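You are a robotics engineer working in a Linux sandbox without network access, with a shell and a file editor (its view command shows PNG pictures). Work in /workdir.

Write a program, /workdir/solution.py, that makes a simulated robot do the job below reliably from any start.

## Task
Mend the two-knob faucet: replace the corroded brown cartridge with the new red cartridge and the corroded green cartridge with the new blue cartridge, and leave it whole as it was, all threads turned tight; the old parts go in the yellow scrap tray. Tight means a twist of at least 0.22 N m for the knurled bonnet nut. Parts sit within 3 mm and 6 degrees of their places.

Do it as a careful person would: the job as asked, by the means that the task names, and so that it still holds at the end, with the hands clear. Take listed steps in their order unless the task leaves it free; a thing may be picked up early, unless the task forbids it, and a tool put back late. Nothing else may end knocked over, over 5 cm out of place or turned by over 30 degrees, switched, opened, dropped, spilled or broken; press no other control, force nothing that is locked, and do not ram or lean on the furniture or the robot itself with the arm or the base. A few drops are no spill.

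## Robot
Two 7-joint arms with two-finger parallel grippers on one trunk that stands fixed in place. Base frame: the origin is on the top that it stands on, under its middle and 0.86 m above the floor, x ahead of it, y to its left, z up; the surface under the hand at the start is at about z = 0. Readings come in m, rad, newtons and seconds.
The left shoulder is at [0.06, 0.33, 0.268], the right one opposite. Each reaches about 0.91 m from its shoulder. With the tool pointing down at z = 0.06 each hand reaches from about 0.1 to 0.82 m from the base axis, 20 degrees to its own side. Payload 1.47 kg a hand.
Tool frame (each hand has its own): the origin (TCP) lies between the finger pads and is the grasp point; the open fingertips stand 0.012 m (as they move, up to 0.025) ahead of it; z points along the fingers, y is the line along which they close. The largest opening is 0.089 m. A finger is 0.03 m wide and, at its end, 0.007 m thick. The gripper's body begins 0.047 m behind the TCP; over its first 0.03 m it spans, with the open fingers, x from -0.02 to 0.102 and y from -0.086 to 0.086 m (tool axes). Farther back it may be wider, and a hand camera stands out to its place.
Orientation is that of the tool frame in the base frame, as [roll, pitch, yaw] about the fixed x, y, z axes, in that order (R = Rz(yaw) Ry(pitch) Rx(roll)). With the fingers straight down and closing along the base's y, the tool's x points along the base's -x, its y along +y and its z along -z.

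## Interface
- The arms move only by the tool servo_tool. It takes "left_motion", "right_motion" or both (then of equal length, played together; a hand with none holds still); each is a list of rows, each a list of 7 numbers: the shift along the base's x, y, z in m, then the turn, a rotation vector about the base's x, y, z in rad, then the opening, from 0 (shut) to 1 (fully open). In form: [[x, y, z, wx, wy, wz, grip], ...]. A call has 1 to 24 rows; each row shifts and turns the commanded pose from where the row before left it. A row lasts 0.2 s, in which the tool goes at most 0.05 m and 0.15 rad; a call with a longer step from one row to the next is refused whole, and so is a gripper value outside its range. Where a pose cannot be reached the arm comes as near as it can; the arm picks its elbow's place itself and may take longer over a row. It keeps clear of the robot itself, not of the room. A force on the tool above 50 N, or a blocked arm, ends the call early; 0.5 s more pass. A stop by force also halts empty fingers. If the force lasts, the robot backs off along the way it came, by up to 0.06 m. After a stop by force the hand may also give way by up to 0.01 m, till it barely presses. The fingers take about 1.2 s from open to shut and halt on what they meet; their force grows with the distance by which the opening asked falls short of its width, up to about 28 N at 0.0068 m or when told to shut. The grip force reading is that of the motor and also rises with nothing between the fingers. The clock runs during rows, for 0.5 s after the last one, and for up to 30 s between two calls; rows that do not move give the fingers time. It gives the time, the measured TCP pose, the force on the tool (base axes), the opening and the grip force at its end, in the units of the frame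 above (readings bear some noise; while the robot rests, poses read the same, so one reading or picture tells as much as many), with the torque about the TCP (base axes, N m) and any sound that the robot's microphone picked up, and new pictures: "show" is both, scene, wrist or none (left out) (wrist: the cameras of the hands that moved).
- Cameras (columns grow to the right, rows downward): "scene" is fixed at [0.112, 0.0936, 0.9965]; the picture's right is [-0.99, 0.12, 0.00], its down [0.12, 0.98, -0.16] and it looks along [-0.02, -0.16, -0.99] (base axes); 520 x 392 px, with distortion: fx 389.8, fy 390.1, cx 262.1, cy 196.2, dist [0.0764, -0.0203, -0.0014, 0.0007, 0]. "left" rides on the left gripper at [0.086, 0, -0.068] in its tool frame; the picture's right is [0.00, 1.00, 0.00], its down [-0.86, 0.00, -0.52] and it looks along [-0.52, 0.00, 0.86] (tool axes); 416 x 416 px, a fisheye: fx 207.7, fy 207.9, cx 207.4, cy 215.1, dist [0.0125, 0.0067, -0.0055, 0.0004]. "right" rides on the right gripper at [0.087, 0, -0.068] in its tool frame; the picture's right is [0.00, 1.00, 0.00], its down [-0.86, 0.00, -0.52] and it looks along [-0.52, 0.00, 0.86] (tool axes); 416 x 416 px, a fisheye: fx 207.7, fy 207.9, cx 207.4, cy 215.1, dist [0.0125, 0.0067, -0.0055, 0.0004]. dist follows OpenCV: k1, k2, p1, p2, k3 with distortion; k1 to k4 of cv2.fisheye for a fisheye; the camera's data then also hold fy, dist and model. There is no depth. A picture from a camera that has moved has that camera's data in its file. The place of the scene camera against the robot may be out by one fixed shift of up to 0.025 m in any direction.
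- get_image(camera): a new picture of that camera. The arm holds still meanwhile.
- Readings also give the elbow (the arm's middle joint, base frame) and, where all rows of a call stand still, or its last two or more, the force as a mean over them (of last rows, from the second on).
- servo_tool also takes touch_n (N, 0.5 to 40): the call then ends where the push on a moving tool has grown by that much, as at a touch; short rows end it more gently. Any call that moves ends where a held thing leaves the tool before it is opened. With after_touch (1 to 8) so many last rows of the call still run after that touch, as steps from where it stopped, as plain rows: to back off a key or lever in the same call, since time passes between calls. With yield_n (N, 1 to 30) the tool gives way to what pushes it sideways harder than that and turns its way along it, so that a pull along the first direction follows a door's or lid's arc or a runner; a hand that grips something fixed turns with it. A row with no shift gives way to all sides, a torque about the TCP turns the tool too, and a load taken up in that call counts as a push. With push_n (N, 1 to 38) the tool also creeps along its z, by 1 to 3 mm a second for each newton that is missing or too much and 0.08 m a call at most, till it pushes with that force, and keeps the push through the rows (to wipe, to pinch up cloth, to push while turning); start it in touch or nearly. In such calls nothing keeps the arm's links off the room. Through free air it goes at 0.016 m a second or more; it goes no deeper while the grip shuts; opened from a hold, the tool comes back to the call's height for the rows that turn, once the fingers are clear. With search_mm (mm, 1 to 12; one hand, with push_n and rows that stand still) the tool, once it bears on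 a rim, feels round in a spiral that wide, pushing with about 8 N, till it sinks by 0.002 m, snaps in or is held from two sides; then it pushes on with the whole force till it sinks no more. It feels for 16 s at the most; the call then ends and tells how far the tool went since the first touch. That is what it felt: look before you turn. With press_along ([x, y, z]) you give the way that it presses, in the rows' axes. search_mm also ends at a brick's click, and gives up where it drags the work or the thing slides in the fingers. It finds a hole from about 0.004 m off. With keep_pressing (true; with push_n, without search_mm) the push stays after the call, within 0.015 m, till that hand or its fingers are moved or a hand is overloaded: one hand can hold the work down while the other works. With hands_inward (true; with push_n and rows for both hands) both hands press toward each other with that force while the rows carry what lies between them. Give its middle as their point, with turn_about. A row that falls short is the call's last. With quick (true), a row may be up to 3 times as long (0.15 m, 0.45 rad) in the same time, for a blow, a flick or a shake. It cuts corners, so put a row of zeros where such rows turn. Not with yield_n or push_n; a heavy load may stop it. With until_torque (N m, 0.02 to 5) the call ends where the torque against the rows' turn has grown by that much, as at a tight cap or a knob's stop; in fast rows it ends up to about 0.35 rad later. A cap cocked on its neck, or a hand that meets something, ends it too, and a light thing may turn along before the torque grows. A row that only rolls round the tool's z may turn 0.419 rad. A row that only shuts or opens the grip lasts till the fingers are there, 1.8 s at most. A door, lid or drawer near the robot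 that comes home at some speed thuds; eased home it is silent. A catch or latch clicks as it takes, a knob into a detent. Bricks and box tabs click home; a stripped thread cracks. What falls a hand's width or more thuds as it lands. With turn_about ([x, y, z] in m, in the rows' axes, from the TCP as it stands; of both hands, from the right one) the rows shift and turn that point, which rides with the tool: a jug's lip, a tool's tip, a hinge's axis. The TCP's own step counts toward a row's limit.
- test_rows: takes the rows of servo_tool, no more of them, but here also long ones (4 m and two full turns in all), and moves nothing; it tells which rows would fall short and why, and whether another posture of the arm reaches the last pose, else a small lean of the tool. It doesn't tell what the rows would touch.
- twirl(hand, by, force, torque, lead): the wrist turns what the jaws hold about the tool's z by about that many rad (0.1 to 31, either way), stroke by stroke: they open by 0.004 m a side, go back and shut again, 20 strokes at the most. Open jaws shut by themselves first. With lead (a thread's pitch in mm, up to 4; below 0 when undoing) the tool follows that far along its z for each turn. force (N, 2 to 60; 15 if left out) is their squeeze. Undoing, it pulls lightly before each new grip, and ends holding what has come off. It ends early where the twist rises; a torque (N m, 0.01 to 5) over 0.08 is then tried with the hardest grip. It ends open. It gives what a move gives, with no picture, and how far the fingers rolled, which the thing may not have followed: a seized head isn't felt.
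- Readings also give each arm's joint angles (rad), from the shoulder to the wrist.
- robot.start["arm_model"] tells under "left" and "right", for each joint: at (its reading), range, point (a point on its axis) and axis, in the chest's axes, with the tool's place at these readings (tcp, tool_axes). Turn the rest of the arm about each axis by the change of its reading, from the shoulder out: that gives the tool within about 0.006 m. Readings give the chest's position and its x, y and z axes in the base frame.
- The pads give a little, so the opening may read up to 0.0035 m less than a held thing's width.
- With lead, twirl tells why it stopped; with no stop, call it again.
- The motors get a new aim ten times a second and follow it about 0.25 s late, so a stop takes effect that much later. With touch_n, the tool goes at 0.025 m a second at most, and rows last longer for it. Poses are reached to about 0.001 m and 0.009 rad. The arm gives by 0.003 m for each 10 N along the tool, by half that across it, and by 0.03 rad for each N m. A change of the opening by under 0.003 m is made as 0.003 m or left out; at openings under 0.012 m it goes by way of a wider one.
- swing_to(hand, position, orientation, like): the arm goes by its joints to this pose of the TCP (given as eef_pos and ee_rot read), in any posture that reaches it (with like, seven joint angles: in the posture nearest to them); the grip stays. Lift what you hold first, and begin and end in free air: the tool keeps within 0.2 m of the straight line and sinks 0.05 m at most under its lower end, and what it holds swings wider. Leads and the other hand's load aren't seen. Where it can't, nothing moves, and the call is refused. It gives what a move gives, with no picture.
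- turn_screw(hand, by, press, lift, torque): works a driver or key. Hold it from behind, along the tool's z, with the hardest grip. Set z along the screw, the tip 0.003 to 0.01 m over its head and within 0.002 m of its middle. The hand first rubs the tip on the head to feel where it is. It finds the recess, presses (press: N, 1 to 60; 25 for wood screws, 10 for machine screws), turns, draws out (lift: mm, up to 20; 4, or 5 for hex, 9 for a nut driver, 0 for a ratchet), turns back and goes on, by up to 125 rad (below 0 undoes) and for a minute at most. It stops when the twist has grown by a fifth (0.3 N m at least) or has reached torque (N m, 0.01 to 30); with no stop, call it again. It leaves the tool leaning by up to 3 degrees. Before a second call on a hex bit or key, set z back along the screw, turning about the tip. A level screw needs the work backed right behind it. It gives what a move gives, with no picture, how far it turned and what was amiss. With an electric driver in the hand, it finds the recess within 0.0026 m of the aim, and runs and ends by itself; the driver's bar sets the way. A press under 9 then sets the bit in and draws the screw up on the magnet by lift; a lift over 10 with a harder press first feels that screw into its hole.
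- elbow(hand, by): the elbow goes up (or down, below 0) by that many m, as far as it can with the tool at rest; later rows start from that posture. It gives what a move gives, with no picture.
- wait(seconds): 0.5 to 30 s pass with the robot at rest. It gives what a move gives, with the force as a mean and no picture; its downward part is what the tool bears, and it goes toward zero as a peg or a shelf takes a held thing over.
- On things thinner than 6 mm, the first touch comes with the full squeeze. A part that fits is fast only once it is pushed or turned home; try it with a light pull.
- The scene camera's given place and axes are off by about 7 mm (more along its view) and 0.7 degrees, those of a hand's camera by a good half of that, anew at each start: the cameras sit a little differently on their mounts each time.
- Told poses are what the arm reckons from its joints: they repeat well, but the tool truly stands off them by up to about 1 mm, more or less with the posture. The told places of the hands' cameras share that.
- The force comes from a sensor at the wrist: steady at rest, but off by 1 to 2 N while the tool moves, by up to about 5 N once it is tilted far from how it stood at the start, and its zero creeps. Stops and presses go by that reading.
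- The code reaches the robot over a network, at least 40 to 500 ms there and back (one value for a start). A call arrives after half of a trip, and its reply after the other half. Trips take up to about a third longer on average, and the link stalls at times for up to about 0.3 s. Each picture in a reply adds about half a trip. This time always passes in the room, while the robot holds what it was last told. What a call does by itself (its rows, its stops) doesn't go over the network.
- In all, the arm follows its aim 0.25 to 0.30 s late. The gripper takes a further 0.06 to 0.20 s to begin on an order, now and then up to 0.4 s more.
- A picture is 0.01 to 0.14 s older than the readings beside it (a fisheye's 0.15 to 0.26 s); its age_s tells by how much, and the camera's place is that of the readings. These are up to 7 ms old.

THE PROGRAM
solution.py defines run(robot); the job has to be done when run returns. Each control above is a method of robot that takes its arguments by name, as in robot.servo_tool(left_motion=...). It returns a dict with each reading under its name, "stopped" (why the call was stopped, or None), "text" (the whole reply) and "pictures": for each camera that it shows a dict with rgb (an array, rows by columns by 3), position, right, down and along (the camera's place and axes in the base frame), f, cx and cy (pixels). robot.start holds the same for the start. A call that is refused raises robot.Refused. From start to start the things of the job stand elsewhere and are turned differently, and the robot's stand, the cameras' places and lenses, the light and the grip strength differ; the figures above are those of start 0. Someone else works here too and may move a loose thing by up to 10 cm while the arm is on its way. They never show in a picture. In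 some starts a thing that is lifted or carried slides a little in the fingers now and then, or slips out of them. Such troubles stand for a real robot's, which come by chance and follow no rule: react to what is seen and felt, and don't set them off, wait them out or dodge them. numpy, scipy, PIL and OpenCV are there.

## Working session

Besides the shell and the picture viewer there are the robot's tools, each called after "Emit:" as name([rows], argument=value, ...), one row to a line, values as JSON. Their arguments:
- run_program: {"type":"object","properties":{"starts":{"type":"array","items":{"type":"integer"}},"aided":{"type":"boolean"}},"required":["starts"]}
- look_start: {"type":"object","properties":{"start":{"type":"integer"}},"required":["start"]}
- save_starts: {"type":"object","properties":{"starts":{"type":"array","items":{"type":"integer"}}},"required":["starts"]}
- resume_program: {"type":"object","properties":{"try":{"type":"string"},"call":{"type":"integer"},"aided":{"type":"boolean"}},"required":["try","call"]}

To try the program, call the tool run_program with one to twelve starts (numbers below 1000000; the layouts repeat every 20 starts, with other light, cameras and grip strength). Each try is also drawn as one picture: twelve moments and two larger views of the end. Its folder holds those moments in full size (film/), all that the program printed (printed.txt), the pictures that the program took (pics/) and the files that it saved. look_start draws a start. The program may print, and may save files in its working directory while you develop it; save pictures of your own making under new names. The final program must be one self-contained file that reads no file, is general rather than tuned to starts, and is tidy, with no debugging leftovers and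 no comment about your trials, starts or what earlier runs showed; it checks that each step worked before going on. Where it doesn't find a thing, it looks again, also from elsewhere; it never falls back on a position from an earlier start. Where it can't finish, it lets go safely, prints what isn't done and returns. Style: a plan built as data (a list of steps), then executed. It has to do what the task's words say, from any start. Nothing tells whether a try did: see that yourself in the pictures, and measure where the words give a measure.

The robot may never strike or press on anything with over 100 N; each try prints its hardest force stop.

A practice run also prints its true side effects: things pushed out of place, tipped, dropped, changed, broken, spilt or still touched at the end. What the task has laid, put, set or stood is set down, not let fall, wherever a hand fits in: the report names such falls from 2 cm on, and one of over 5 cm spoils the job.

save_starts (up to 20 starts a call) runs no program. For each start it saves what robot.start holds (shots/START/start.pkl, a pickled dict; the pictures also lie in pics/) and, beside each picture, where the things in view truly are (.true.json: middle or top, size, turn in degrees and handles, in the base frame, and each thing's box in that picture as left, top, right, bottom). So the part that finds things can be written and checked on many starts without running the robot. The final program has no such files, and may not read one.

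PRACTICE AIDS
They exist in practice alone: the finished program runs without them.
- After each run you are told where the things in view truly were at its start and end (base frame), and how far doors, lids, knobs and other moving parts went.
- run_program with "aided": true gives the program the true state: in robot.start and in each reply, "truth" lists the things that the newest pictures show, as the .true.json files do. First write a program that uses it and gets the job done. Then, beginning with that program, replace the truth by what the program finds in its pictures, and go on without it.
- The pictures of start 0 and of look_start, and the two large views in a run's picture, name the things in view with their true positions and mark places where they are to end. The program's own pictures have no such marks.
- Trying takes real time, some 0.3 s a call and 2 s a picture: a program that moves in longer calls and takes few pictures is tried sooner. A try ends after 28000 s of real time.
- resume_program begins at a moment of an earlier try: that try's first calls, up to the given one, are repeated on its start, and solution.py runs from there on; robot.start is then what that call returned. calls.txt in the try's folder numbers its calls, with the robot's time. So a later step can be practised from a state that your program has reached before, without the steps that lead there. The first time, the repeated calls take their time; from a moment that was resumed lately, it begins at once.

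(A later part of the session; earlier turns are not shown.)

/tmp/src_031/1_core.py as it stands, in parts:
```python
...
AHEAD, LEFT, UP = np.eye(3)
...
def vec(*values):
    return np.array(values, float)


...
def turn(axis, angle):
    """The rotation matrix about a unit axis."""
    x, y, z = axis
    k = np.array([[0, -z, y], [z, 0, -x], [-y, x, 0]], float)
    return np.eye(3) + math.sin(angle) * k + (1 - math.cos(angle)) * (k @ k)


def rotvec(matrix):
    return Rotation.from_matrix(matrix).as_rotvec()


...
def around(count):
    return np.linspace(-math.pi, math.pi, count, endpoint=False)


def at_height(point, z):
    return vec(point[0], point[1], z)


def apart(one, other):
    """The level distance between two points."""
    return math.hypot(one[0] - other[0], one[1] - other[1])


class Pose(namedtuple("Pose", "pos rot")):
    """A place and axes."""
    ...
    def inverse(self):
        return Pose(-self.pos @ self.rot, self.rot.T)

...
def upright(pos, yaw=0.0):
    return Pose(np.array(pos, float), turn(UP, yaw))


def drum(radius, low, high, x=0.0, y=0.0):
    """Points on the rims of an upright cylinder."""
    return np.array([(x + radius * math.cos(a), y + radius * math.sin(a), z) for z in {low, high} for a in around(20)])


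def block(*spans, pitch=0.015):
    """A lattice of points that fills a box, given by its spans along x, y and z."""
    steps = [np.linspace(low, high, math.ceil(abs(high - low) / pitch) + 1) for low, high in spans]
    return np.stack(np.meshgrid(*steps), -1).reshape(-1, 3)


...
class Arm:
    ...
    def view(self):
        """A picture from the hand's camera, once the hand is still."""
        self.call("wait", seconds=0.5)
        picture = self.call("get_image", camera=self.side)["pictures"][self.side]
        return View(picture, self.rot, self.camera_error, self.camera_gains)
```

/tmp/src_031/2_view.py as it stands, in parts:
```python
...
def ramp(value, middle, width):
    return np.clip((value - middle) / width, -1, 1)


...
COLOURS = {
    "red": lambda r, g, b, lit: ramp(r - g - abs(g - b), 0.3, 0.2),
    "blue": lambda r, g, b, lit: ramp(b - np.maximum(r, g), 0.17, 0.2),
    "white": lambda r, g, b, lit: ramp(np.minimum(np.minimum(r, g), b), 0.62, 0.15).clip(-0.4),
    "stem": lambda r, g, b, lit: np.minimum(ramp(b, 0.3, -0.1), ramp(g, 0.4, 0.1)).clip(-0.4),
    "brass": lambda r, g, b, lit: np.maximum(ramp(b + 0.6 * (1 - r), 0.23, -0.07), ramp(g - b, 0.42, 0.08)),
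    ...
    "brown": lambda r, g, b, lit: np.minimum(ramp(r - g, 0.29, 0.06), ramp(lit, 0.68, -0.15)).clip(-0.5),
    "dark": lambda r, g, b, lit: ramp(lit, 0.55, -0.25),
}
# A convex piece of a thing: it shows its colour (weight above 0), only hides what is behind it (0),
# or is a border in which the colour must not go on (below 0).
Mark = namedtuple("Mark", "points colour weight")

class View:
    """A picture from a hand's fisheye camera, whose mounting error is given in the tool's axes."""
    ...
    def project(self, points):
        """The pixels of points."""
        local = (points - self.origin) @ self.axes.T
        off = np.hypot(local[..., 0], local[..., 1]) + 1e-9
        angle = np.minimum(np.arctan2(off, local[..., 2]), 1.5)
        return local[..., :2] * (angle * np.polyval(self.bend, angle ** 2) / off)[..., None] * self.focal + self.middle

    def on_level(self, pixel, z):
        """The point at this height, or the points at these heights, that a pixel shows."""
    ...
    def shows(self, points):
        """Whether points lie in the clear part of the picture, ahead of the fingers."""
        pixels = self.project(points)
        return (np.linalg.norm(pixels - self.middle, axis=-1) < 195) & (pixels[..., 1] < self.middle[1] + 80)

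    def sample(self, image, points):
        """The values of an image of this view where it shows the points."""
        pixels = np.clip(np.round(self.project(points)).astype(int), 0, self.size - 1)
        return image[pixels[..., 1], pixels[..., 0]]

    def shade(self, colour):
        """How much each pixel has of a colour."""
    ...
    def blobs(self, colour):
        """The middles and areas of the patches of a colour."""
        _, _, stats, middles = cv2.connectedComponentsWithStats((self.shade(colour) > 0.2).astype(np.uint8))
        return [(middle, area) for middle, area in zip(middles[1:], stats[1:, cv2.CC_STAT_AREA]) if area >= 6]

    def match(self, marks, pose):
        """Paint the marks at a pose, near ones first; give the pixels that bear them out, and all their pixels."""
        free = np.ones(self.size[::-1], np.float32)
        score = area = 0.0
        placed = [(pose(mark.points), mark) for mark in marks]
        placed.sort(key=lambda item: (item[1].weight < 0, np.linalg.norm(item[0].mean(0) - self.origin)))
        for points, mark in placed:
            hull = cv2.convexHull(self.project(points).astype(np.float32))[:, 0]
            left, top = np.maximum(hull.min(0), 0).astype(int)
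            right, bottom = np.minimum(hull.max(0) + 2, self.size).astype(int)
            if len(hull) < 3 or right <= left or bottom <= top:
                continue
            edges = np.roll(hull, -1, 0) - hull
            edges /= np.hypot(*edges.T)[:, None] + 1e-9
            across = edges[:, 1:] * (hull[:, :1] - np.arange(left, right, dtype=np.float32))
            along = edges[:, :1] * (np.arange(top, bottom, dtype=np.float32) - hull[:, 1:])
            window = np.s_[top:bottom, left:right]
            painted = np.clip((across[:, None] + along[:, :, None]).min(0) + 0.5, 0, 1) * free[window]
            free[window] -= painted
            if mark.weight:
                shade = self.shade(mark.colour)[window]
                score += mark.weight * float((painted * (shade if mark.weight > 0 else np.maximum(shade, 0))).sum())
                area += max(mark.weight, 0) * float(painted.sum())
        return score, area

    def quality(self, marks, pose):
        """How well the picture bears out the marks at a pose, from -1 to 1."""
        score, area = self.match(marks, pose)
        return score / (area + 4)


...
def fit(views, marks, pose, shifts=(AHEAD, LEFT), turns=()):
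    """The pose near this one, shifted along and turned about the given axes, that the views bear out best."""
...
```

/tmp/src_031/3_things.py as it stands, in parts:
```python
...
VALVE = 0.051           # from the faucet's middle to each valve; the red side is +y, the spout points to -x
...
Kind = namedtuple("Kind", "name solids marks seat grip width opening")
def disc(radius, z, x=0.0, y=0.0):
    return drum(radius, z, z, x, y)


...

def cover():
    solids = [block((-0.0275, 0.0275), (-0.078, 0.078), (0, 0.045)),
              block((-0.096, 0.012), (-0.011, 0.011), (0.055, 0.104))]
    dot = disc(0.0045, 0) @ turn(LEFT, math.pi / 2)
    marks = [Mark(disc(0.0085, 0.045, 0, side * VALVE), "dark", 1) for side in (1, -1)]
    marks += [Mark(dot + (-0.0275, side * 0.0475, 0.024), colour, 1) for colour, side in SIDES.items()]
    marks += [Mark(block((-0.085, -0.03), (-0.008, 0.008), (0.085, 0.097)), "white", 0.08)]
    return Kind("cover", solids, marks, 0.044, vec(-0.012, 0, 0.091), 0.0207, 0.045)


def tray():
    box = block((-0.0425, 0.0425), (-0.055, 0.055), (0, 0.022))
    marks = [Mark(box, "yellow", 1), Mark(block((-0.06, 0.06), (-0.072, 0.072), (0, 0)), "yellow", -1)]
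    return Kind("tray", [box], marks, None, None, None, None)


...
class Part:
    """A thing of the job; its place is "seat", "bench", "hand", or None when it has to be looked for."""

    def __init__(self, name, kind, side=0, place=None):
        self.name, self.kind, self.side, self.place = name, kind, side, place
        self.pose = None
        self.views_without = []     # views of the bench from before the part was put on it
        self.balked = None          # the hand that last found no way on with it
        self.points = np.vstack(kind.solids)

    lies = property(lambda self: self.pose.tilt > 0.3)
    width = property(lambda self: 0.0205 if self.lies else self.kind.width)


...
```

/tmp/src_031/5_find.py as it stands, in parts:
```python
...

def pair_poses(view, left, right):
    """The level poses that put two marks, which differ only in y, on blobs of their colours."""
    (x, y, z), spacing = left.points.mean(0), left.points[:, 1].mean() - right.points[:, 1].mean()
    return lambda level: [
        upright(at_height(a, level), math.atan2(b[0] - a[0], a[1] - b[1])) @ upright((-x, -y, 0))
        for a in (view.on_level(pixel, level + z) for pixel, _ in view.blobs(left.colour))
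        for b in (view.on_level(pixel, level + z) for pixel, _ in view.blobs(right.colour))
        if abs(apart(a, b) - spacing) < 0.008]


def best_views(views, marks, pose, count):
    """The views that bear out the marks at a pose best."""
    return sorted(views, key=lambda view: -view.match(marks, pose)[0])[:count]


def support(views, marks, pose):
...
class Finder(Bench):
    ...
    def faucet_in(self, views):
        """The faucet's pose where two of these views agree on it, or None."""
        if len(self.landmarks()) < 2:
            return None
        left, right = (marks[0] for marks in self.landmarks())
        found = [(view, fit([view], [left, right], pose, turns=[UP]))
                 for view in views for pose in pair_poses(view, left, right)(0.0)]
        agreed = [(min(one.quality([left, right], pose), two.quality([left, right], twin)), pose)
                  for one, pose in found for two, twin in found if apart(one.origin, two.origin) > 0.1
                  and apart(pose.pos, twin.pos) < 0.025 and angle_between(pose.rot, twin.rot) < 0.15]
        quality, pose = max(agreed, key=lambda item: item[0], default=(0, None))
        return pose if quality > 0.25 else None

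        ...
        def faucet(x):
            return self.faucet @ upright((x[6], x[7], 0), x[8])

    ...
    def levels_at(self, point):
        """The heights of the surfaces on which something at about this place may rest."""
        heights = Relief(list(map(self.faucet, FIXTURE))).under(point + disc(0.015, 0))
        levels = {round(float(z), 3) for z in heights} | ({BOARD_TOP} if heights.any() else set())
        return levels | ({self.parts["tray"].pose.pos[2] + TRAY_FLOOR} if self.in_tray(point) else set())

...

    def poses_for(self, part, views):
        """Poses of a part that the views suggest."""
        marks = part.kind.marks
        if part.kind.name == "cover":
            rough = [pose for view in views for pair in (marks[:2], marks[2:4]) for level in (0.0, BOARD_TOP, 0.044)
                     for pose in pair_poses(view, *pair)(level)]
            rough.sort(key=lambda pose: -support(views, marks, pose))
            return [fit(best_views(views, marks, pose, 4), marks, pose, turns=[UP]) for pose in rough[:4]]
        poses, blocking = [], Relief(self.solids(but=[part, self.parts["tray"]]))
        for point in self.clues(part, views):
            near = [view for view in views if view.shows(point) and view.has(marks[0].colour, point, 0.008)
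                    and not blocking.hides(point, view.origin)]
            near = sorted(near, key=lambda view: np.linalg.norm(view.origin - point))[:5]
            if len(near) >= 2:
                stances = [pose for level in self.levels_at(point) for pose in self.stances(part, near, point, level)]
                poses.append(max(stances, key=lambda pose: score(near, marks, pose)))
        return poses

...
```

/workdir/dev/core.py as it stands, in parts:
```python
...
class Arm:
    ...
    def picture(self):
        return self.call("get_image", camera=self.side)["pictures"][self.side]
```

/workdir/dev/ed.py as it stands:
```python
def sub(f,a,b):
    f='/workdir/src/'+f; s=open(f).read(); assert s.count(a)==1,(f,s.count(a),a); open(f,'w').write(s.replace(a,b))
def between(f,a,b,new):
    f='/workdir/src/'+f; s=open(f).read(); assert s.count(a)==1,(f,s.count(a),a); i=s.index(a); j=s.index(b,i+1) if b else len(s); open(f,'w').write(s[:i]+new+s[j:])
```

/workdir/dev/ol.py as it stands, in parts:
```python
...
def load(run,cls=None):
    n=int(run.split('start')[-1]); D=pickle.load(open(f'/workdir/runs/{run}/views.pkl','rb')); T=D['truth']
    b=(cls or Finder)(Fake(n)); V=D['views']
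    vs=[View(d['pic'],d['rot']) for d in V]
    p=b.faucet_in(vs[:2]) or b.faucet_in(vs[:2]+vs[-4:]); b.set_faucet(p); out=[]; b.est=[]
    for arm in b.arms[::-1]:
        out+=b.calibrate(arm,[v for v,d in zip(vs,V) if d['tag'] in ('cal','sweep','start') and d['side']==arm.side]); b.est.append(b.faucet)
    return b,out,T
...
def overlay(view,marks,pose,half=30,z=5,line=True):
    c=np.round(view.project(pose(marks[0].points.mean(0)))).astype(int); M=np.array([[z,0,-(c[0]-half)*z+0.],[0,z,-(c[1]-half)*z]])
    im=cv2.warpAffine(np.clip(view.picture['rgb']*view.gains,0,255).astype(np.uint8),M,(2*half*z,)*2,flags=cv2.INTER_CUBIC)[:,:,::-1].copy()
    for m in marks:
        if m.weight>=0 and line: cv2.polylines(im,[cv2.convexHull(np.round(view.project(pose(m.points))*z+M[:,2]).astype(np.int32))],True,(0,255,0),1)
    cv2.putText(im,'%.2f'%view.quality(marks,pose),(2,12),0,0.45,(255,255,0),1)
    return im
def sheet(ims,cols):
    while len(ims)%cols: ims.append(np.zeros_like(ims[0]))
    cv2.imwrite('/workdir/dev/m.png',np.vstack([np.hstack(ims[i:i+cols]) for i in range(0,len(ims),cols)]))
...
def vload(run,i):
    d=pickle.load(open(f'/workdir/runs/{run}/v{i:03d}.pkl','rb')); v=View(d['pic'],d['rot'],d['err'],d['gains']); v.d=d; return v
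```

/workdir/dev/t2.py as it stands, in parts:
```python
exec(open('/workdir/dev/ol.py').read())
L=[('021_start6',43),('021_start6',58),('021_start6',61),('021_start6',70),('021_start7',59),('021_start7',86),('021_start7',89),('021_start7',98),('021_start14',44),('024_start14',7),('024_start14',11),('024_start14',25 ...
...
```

```bash
cd /workdir && cat > /tmp/t.py <<'EOF'
exec(open('/workdir/dev/ol.py').read())
ims=[]
for run,ids in (('031_start45',(46,47,48,49)),('031_start47',(48,49,50,51)),('031_start50',(40,41,42,43)),('031_start53',(93,94,95,96))):
  for i in ids:
    v=vload(run,i)
    im=np.clip(v.picture['rgb']*v.gains,0,255).astype(np.uint8)[:330,20:396,::-1].copy()
    cv2.putText(im,run[-2:]+' %d'%i,(2,12),0,0.45,(255,255,0),1)
    ims.append(im)
sheet(ims,4)
EOF
python3 /tmp/t.py
```

```text
(no output)
```

View /workdir/dev/m.png

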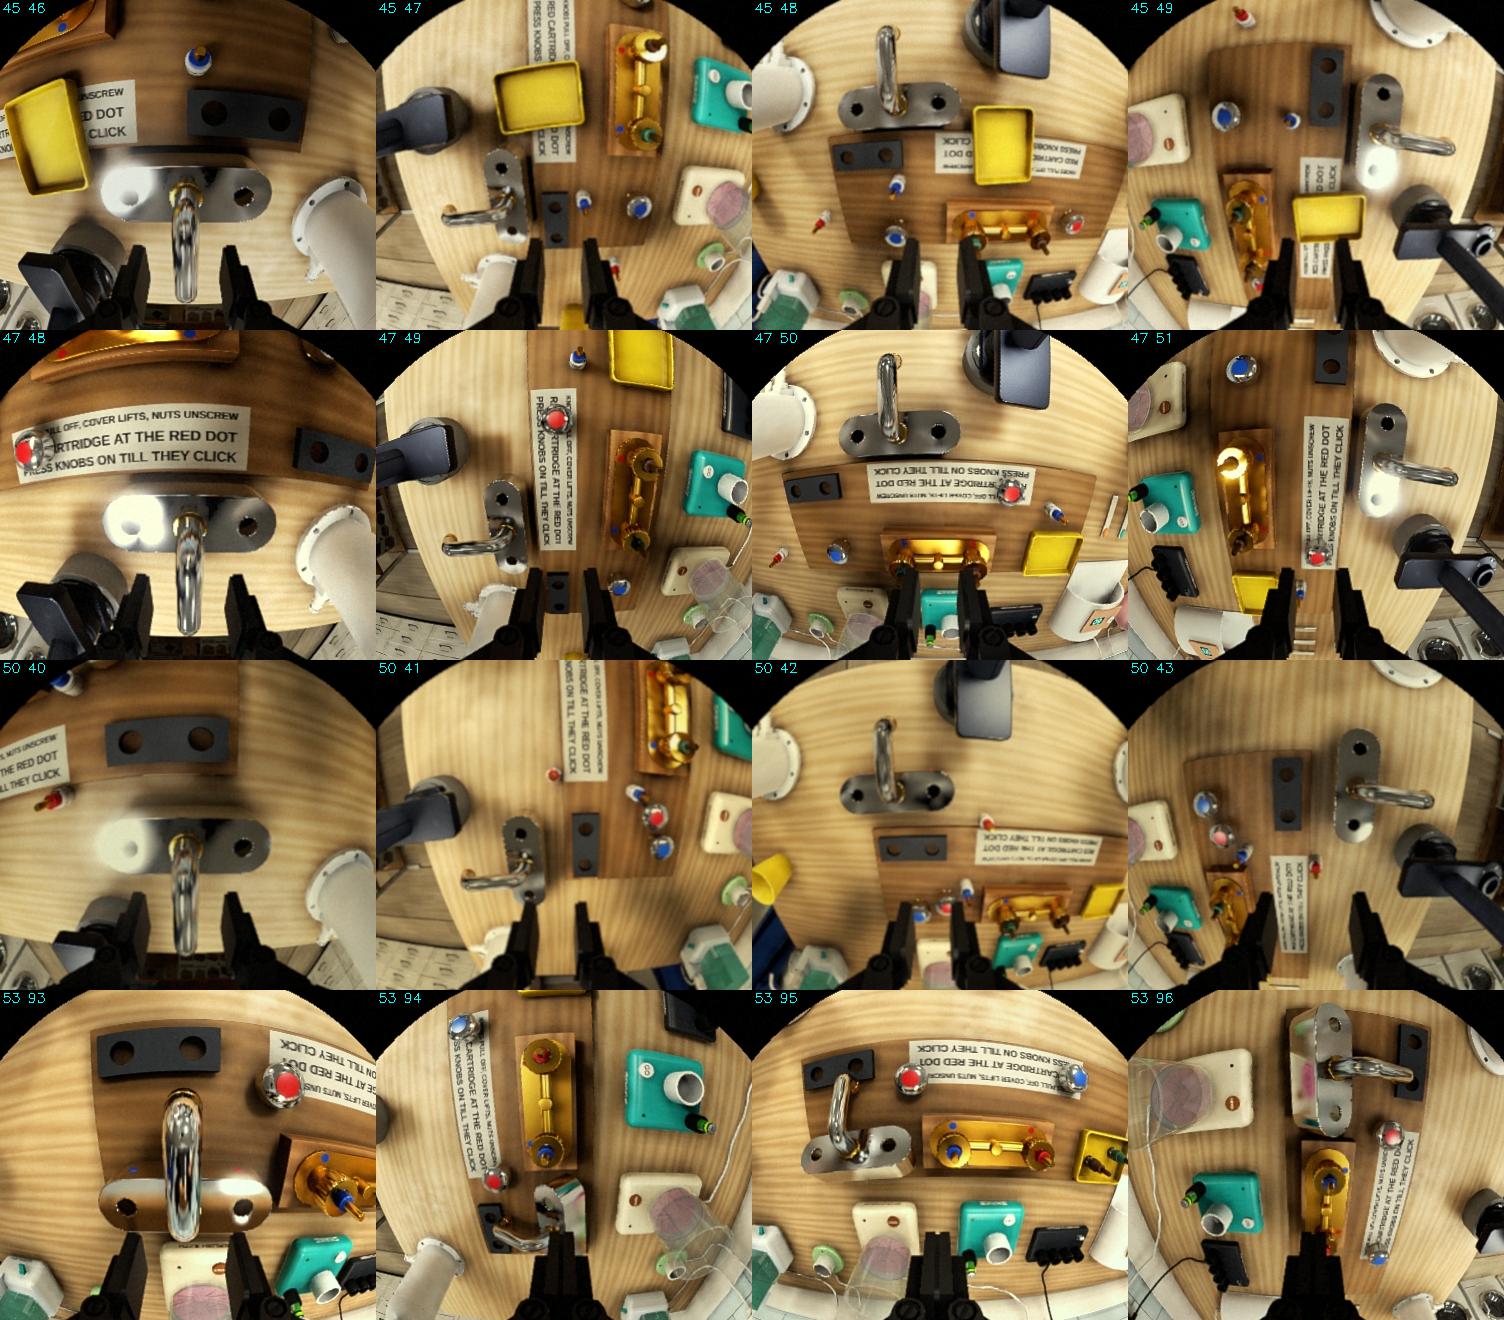

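```bash
cd /workdir && cat > /tmp/c.py <<'EOF'
exec(open('/workdir/dev/ol.py').read())
out=[]
for run in sorted(os.listdir('/workdir/runs')):
    if run[:3] not in('025','029','031'): continue
    n=0
    for f in sorted(glob.glob(f'/workdir/runs/{run}/v*.pkl')):
        d=pickle.load(open(f,'rb'))
        t=[t for t in d['truth'] or [] if t['name']=='chrome spout cover']
        if not t or t[0]['centre'][2]>0.07 or t[0].get('tilt',0)>2: continue
        rot=turn(UP,math.radians(t[0]['yaw']+90)); p=Pose(vec(*t[0]['centre'])-rot@vec(-0.034,0,0.052),rot)
        v=View(d['pic'],d['rot'],d['err'],d['gains'])
        if apart(p.pos,d['pos'])<0.2 and d['pos'][2]>0.12 and v.shows(p(block((-0.08,0.03),(-0.07,0.07),(0.045,0.045)))).all() and n<12: out.append((run,int(f[-7:-4]),tuple(p))); n+=1
pickle.dump(out,open('/tmp/cov.pkl','wb')); print(len(out))
plate=block((-0.02,0.02),(-0.068,0.068),(0.045,0.045),pitch=0.003); spout=block((-0.08,-0.035),(-0.007,0.007),(0.095,0.095),pitch=0.002)
ring=np.vstack([block((-0.04,-0.034),(s*0.03,s*0.07),(0.045,0.045),pitch=0.003) for s in(1,-1)]+[block((0.034,0.04),(-0.07,0.07),(0.045,0.045),pitch=0.003)])
last=None
for run,i,p in out:
    v=vload(run,i); p=Pose(*p); rgb=(v.picture['rgb']*v.gains).astype(np.float32); br=rgb.max(2); sat=(rgb[...,0]-rgb[...,2])/(br+10)
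    if (run,round(v.d['pos'][2],1))==last: continue
    last=(run,round(v.d['pos'][2],1))
    print(run[-2:],'%3d'%i,'z%.2f'%v.d['pos'][2],*[np.round(np.percentile(v.sample(sat,p(x)),(10,50,90)),2) for x in (plate,spout,ring)])
EOF
python3 /tmp/c.py | head -70
```

```text
101
40  53 z0.14 [0.12 0.21 0.41] [0.16 0.21 0.4 ] [0.35 0.51 0.58]
41  42 z0.14 [0.11 0.18 0.3 ] [0.08 0.16 0.35] [0.37 0.5  0.57]
42  40 z0.14 [0.08 0.19 0.29] [0.   0.17 0.28] [0.34 0.51 0.58]
43  40 z0.14 [0.06 0.14 0.35] [0.05 0.13 0.26] [0.34 0.46 0.56]
43  41 z0.24 [0.1  0.15 0.31] [0.07 0.12 0.3 ] [0.39 0.48 0.53]
49  44 z0.14 [0.12 0.19 0.25] [0.06 0.17 0.3 ] [0.23 0.47 0.58]
52  44 z0.14 [0.14 0.2  0.28] [0.08 0.18 0.27] [0.04 0.49 0.59]
56  42 z0.13 [0.12 0.21 0.29] [0.03 0.15 0.43] [0.14 0.51 0.63]
56  66 z0.17 [0.16 0.21 0.39] [-0.06  0.1   0.31] [0.47 0.54 0.66]
57  40 z0.14 [0.14 0.2  0.55] [-0.39  0.2   0.34] [0.46 0.51 0.56]
58  40 z0.14 [0.13 0.2  0.4 ] [0.09 0.17 0.27] [0.43 0.51 0.58]
59  40 z0.15 [0.13 0.21 0.5 ] [0.14 0.2  0.37] [0.23 0.62 0.8 ]
41  15 z0.14 [0.1  0.16 0.33] [0.06 0.17 0.2 ] [0.32 0.43 0.5 ]
41  16 z0.24 [0.15 0.21 0.34] [0.11 0.19 0.29] [0.41 0.47 0.55]
41  19 z0.14 [0.12 0.18 0.36] [0.11 0.19 0.34] [0.3  0.43 0.52]
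41  20 z0.24 [0.15 0.21 0.34] [0.1  0.18 0.27] [0.41 0.47 0.55]
41  23 z0.14 [0.12 0.18 0.36] [0.11 0.2  0.3 ] [0.27 0.41 0.52]
41  24 z0.24 [0.16 0.21 0.34] [0.1  0.17 0.26] [0.41 0.48 0.55]
42  40 z0.14 [0.06 0.16 0.27] [-0.04  0.15  0.25] [0.28 0.52 0.58]
43  40 z0.14 [0.08 0.14 0.33] [0.07 0.13 0.31] [0.27 0.52 0.64]
44  48 z0.14 [-0.03  0.15  0.34] [0.09 0.16 0.34] [0.16 0.32 0.61]
45  46 z0.14 [0.03 0.16 0.37] [0.08 0.13 0.2 ] [0.13 0.33 0.52]
45  47 z0.24 [0.11 0.22 0.48] [0.09 0.17 0.25] [0.25 0.45 0.62]
45  93 z0.14 [0.03 0.16 0.32] [0.08 0.17 0.28] [0.03 0.42 0.54]
46  40 z0.14 [0.11 0.16 0.22] [-0.05  0.12  0.24] [0.11 0.34 0.5 ]
47  48 z0.14 [0.05 0.12 0.29] [0.06 0.08 0.17] [0.25 0.37 0.55]
47  49 z0.24 [0.1  0.2  0.44] [0.06 0.14 0.23] [0.22 0.45 0.62]
47  71 z0.27 [0.08 0.16 0.36] [0.04 0.11 0.23] [0.35 0.49 0.6 ]
47  74 z0.24 [0.08 0.16 0.48] [0.06 0.11 0.24] [0.32 0.54 0.67]
48  40 z0.14 [0.11 0.15 0.2 ] [0.05 0.14 0.3 ] [0.15 0.32 0.49]
50  40 z0.14 [0.13 0.2  0.38] [0.08 0.17 0.3 ] [0.31 0.41 0.54]
50  41 z0.24 [0.17 0.27 0.45] [0.22 0.24 0.33] [0.46 0.53 0.6 ]
50  63 z0.27 [0.1  0.21 0.48] [0.17 0.2  0.27] [0.29 0.45 0.56]
50  66 z0.24 [0.18 0.27 0.45] [0.22 0.24 0.3 ] [0.45 0.51 0.57]
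50  94 z0.27 [0.1  0.21 0.48] [0.16 0.2  0.26] [0.3  0.45 0.56]
50  97 z0.24 [0.18 0.27 0.44] [0.22 0.24 0.33] [0.45 0.51 0.57]
51  40 z0.14 [0.06 0.14 0.28] [0.07 0.13 0.19] [0.17 0.36 0.5 ]
51  55 z0.17 [0.13 0.19 0.53] [0.1  0.15 0.25] [0.28 0.5  0.63]
51  82 z0.14 [0.02 0.14 0.26] [0.03 0.13 0.24] [0.17 0.31 0.58]
53  40 z0.15 [0.06 0.56 0.75] [0.   0.17 0.48] [0.29 0.54 0.69]
53  42 z0.19 [0.03 0.19 0.65] [0.1  0.16 0.41] [0.44 0.52 0.68]
53  58 z0.27 [0.13 0.2  0.35] [0.15 0.2  0.31] [0.52 0.58 0.63]
53  62 z0.17 [0.12 0.19 0.4 ] [0.12 0.19 0.28] [0.48 0.54 0.62]
54  40 z0.15 [0.07 0.14 0.37] [0.02 0.13 0.28] [0.19 0.54 0.67]
56  42 z0.14 [0.09 0.19 0.35] [0.04 0.18 0.22] [0.07 0.44 0.57]
56  43 z0.24 [0.16 0.19 0.34] [0.09 0.18 0.28] [0.43 0.5  0.57]
56  80 z0.14 [0.1  0.2  0.34] [0.06 0.19 0.24] [0.09 0.45 0.57]
56  81 z0.24 [0.13 0.19 0.33] [0.07 0.16 0.27] [0.46 0.5  0.57]
56  84 z0.14 [0.1  0.19 0.35] [0.07 0.17 0.23] [0.12 0.45 0.56]
```

```bash
cd /workdir && cat > /tmp/t.py <<'EOF'
exec(open('/workdir/dev/ol.py').read())
COLOURS['metal']=lambda r,g,b,lit: ramp(np.ptp([r,g,b],axis=0),0.33,-0.1)
ims=[]
for run,ids in (('031_start45',(46,47,48,49)),('031_start47',(48,49,50,51)),('031_start50',(40,41,42,43)),('031_start53',(93,94,95,96))):
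  for i in ids:
    v=vload(run,i)
    im=(127+127*v.shade('metal')).astype(np.uint8)[:330,20:396].copy()
    ims.append(im)
sheet(ims,4)
EOF
python3 /tmp/t.py
```

```text
(no output)
```

View /workdir/dev/m.png

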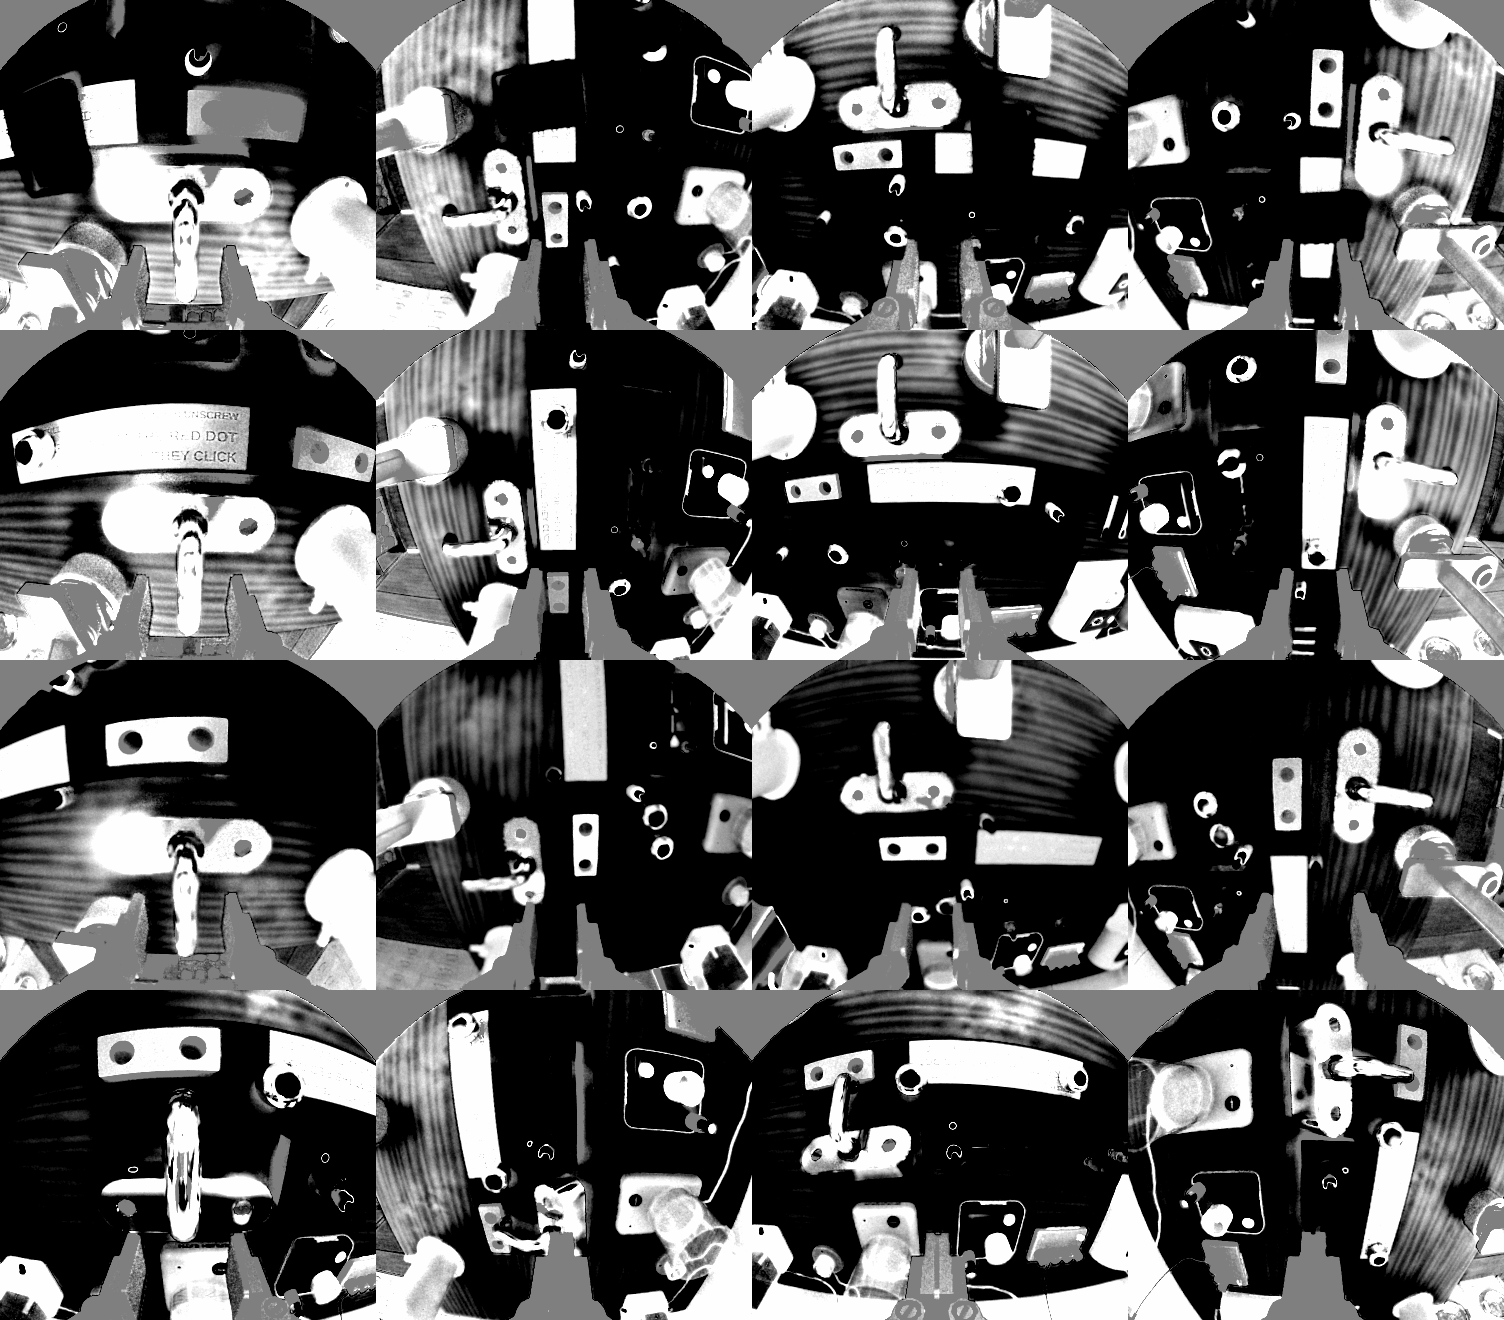

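```bash
cd /workdir && cat > /tmp/e.py <<'EOF'
exec(open('/workdir/dev/ed.py').read())
sub('2_view.py','''    "dark": lambda''','''    "metal": lambda r, g, b, lit: ramp(np.ptp([r, g, b], axis=0), 0.3, -0.09),
    "dark": lambda''')
sub('2_view.py','''# or is a border in which the colour must not go on (below 0).
Mark = namedtuple("Mark", "points colour weight")''','''# or is a border in which the colour must not go on (below 0). A ground lies behind all the other pieces.
Mark = namedtuple("Mark", "points colour weight ground", defaults=[False])''')
sub('2_view.py','''        placed = [(pose(mark.points), mark) for mark in marks]
        placed.sort(key=lambda item: (item[1].weight < 0, np.linalg.norm(item[0].mean(0) - self.origin)))
        for points, mark in placed:
            hull = cv2.convexHull(self.project(points).astype(np.float32))[:, 0]
''','''        eye = pose.inverse()(self.origin)
        for mark in sorted(marks, key=lambda m: (m.weight < 0, m.ground, np.linalg.norm(m.points.mean(0) - eye))):
            hull = cv2.convexHull(self.project(pose(mark.points)).astype(np.float32))[:, 0]
''')
between('3_things.py','def cover():','def tray():','''def plate(margin):
    return np.vstack([disc(0.0275 + margin, 0.045, 0, side * VALVE) for side in (1, -1)])


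def spout(margin):
    bends = (-0.005, 0.077), (-0.027, 0.093), (-0.058, 0.093), (-0.081, 0.075)
    joints = [drum(0.0098 + margin, z - 0.005, z + 0.005, x) for x, z in bends]
    return [np.vstack(pair) for pair in zip(joints, joints[1:])]


def cover():
    solids = [block((-0.0275, 0.0275), (-0.078, 0.078), (0, 0.045)),
              block((-0.096, 0.012), (-0.011, 0.011), (0.055, 0.104))]
    marks = [Mark(plate(0), "metal", 0.2, ground=True), Mark(drum(0.014, 0.045, 0.06), "metal", 0),
             *(Mark(disc(0.0085, 0.045, 0, side * VALVE), "dark", 1) for side in (1, -1)),
             *(Mark(piece, "metal", 0.3) for piece in spout(0)),
             *(Mark(piece, "metal", -0.2) for piece in (plate(0.012), *spout(0.012)[1:]))]
    return Kind("cover", solids, marks, 0.044, vec(-0.012, 0, 0.091), 0.0207, 0.045)


''')
EOF
python3 /tmp/e.py
cat > /tmp/t.py <<'EOF'
exec(open('/workdir/dev/ol.py').read())
out=pickle.load(open('/tmp/cov.pkl','rb')); m=cover().marks; ims=[]; R=[]
for run,i,p in out:
    v=vload(run,i); p=Pose(*p); t=time.time()
    f=fit([v],m,p@upright((0.001,-0.001,0),0.01),turns=[UP]); e=p.inverse()@f
    R.append((v.d['pos'][2],v.quality(m,f),v.quality(m,p@upright((0,0,0),math.pi)),e.pos[0]*1e3,e.pos[1]*1e3,math.degrees(rotvec(e.rot)[2]),time.time()-t))
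    if v.d['pos'][2]<0.16: print(run[-2:],'%3d'%i,'z%.2f %5.2f/%5.2f %4.1f %4.1f %4.1f %.2fs'%R[-1])
    elif len(ims)<12 and i%3==0: ims.append(overlay(v,m,f,half=80,z=2))
print(np.percentile(np.array(R),(0,10,50,90,100),axis=0))
sheet(ims,4)
EOF
python3 /tmp/t.py
```

```text
40  53 z0.14  0.55/ 0.01 -1.1  0.7  0.3 0.08s
40  91 z0.14  0.57/ 0.02 -0.9  0.6  0.2 0.07s
41  42 z0.14  0.72/ 0.32  1.3  2.6  0.5 0.10s
42  40 z0.14  0.62/ 0.34  1.2  0.0  0.1 0.08s
43  40 z0.14  0.54/ 0.05  1.4  0.2  0.5 0.07s
49  44 z0.14  0.55/ 0.22  1.1 -1.4 -0.2 0.08s
49  78 z0.14  0.56/ 0.20  1.5 -1.3 -0.2 0.07s
52  44 z0.14  0.56/ 0.28  0.6  0.8 -0.2 0.10s
52  75 z0.14  0.60/ 0.30  1.3 -0.1 -0.4 0.08s
56  42 z0.13  0.51/ 0.22  2.3  1.4 -0.7 0.10s
57  40 z0.14  0.67/ 0.16 -1.9 -1.4 -0.3 0.09s
57  71 z0.14  0.54/ 0.27  2.2 -0.6 -0.5 0.09s
58  40 z0.14  0.74/ 0.04 -3.1 -0.0 -0.4 0.08s
58  71 z0.14  0.71/ 0.05 -2.4  0.2 -0.6 0.08s
59  40 z0.15  0.39/ 0.10  1.9  0.9 -0.1 0.09s
59  71 z0.15  0.43/ 0.19  0.7 -1.5  0.5 0.08s
41  15 z0.14  0.53/ 0.01 -0.4  0.5  0.0 0.07s
41  19 z0.14  0.45/-0.08 -1.6  0.3  0.1 0.08s
41  23 z0.14  0.44/-0.08 -1.7  0.6  0.3 0.08s
42  40 z0.14  0.68/ 0.39  1.3  0.9  0.6 0.09s
42  73 z0.14  0.58/ 0.30  2.3  0.9  0.4 0.09s
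43  40 z0.14  0.68/ 0.44  2.7 -1.3  0.4 0.08s
43  78 z0.14  0.67/ 0.42  2.6 -2.0  0.1 0.08s
44  48 z0.14  0.62/ 0.47  0.3  0.7  0.6 0.08s
44  81 z0.14  0.63/ 0.49  0.6  0.7  0.4 0.09s
45  46 z0.14  0.55/ 0.16 -2.1  0.5  0.2 0.08s
45  78 z0.15  0.49/ 0.29 -0.6 -1.0  1.3 0.08s
45  93 z0.14  0.61/ 0.34  1.2  1.4  0.4 0.08s
46  40 z0.14  0.65/ 0.35  4.1  1.0  0.1 0.09s
46  73 z0.14  0.65/ 0.37  4.1  0.6  0.3 0.09s
47  48 z0.14  0.63/ 0.34 -0.1 -1.1 -0.4 0.07s
48  40 z0.14  0.57/ 0.32  1.7  1.5  0.1 0.09s
48  73 z0.14  0.59/ 0.33  1.4  1.8  0.1 0.08s
50  40 z0.14  0.49/ 0.04  1.0 -1.1 -0.8 0.07s
51  40 z0.14  0.64/ 0.30 -0.9  1.2  0.4 0.08s
51  82 z0.14  0.68/ 0.50  2.1  1.3  0.4 0.08s
53  40 z0.15  0.07/-0.09  0.1  1.8 -0.2 0.10s
54  40 z0.15  0.55/ 0.34  0.9  0.9  0.0 0.08s
54  78 z0.15  0.53/ 0.33  0.8  0.4  0.2 0.07s
56  42 z0.14  0.54/ 0.03 -1.5 -0.6  0.6 0.08s
56  80 z0.14  0.50/-0.02 -1.7 -0.9  0.5 0.08s
56  84 z0.14  0.49/-0.05 -2.0 -0.9  0.5 0.09s
[[ 0.1349  0.0238 -0.1787 -3.1099 -4.7313 -5.2978  0.0555]
 [ 0.1355  0.2973 -0.0044 -1.5153 -1.2234 -0.5317  0.0617]
 [ 0.1715  0.6236  0.2922  0.3047  0.2317  0.1818  0.0743]
 [ 0.2413  0.7239  0.4722  2.2079  1.3767  0.6731  0.0882]
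 [ 0.2715  0.7929  0.638   6.1258  2.5949  1.3479  0.1034]]
```

View /workdir/dev/m.png

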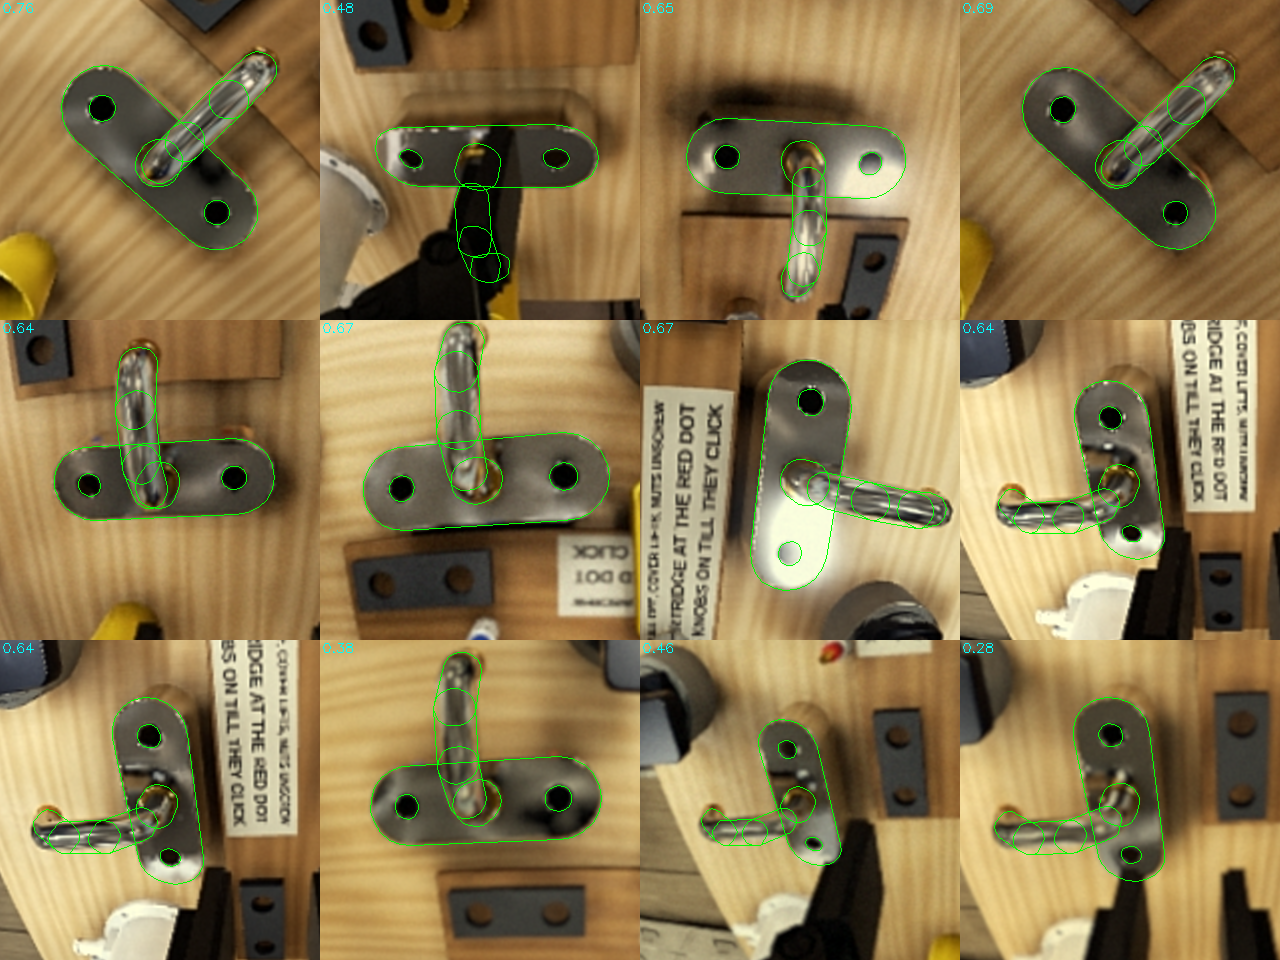

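```bash
cd /workdir && cat > /tmp/e.py <<'EOF'
exec(open('/workdir/dev/ed.py').read())
sub('2_view.py','axis=0), 0.3, -0.09)','axis=0), 0.315, -0.09)')
between('5_find.py','def pair_poses(','def best_views(','''def pair_poses(view, left, right):
    """The poses on the table that put two marks, which differ only in y, on blobs of their colours."""
    (x, y, z), spacing = left.points.mean(0), left.points[:, 1].mean() - right.points[:, 1].mean()
    return [upright(at_height(a, 0), math.atan2(b[0] - a[0], a[1] - b[1])) @ upright((-x, -y, 0))
            for a in (view.on_level(pixel, z) for pixel, _ in view.blobs(left.colour))
            for b in (view.on_level(pixel, z) for pixel, _ in view.blobs(right.colour))
            if abs(apart(a, b) - spacing) < 0.008]


def metal_at(views, points):
    """How much bare metal the views show at each group of points."""
    return np.mean([view.sample(view.shade("metal"), points) * view.shows(points) for view in views], axis=(0, -1))


''')
sub('5_find.py','pair_poses(view, left, right)(0.0)]','pair_poses(view, left, right)]')
between('5_find.py','''    def poses_for(self''','''        poses, blocking =''','''    def cover_stances(self, marks, views):
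        """Poses of the cover, upright or tipped, at which the views show most of its outline."""
        grid = self.faucet(block((-0.3, 0.15), (-0.57, 0.45), (0.006, 0.006), pitch=0.009))
        grid = grid[metal_at(views, grid[:, None] + disc(0.022, 0.045)) > 0]
        tries = [upright((0, 0, 0), yaw) @ stance for yaw in around(24) for stance in (upright((0, 0, 0)), TIPPED)]
        fits = np.array([metal_at(views, grid[:, None] + pose(ON_COVER)) - metal_at(views, grid[:, None] + pose(BY_COVER))
                         for pose in tries])
        for _ in range(5 if len(grid) else 0):
            which, where = np.unravel_index(fits.argmax(), fits.shape)
            fits[which % 2::2, np.linalg.norm(grid - grid[where], axis=1) < 0.04] = -9
            pose = upright(grid[where]) @ tries[which]
            near = best_views(views, marks, pose, 4)
            for _ in range(2):
                pose = fit(near, marks, pose, 2 * np.eye(3), np.eye(3))
            if pose.tilt < 0.15:
                level = min(self.levels_at(pose.pos), key=lambda level: abs(level - pose.pos[2]))
                pose = fit(near, marks, upright(at_height(pose.pos, level), rotvec(pose.rot)[2]), turns=[UP])
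            yield pose

    def poses_for(self, part, views):
        """Poses of a part that the views suggest."""
        marks = part.kind.marks
        if part.kind.name == "cover":
            return list(self.cover_stances(marks, views))
''')
sub('3_things.py','''def tray():''','''# The cover as it rests when it has tipped onto its spout; points on its bare metal, and points just beside that.
TIPPED = Pose(vec(-0.007, 0, 0.018), turn(LEFT, -0.72))
ON_COVER = np.vstack([plate(-0.007)[::2], block((-0.08, -0.03), (0, 0), (0.09, 0.09), pitch=0.005)])
BY_COVER = np.array([(x, side * y, z) for side in (1, -1) for x, y, z in (
    (0.038, 0.02, 0.045), (0.038, 0.055, 0.045), (0.02, 0.085, 0.045), (-0.02, 0.085, 0.045), (-0.038, 0.055, 0.045),
    (-0.04, 0.022, 0.09), (-0.06, 0.022, 0.09), (-0.08, 0.022, 0.08))])


def tray():''')
sub('3_things.py','self.pose.tilt > 0.3','self.pose.tilt > 0.15')
EOF
python3 /tmp/e.py
for r in 47 50 53; do grep -E "^ *view|< ranked" runs/031_start$r/log.txt | awk '/view/{s=s" "$2} /ranked/{print s; s=""}' | tail -n +7 | head -14 | tr '\n' '|'; echo; done
```

```text
 32 33 34 35 36 37 38 39 40 41 42 43 44 45 46 47 48 49 50 51| 52 53 54 55 56 57 58 59| 60 61 62| 63 64 65| 66 67 68 69 70 71 72 73| 74 75 76| 77 78 79| 80 81 82| 83 84 85| 86 87 88| 89 90 91| 92 93 94 95 96 97 98 99| 100 101 102| 103 104 105|
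 32 33 34 35 36 37 38 39 40 41 42 43| 44 45 46| 47 48 49 50 51 52 53 54| 55 56 57| 58 59 60 61 62 63 64 65| 66 67 68| 69 70 71 72 73 74 75 76| 77 78 79| 80 81 82| 83 84 85| 86 87 88| 89 90 91 92 93 94 95 96|||
 32 33 34 35 36 37 38 39 40 41 42 43 44 45 46 47 48 49 50 51 52 53| 54 55 56 57 58 59 60 61| 62 63 64| 65 66 67 68 69 70 71 72 73 74 75 76 77 78 79 80 81 82| 83 84 85 86 87 88 89 90 91 92 93 94 95 96| 97 98 99 100 101 102 103 104| 105 106 107| 108 109 110| 111 112 113| 114 115 116 117 118 119 120 121| 122 123 124| 125 126 127| 128 129 130| 131 132 133|
```

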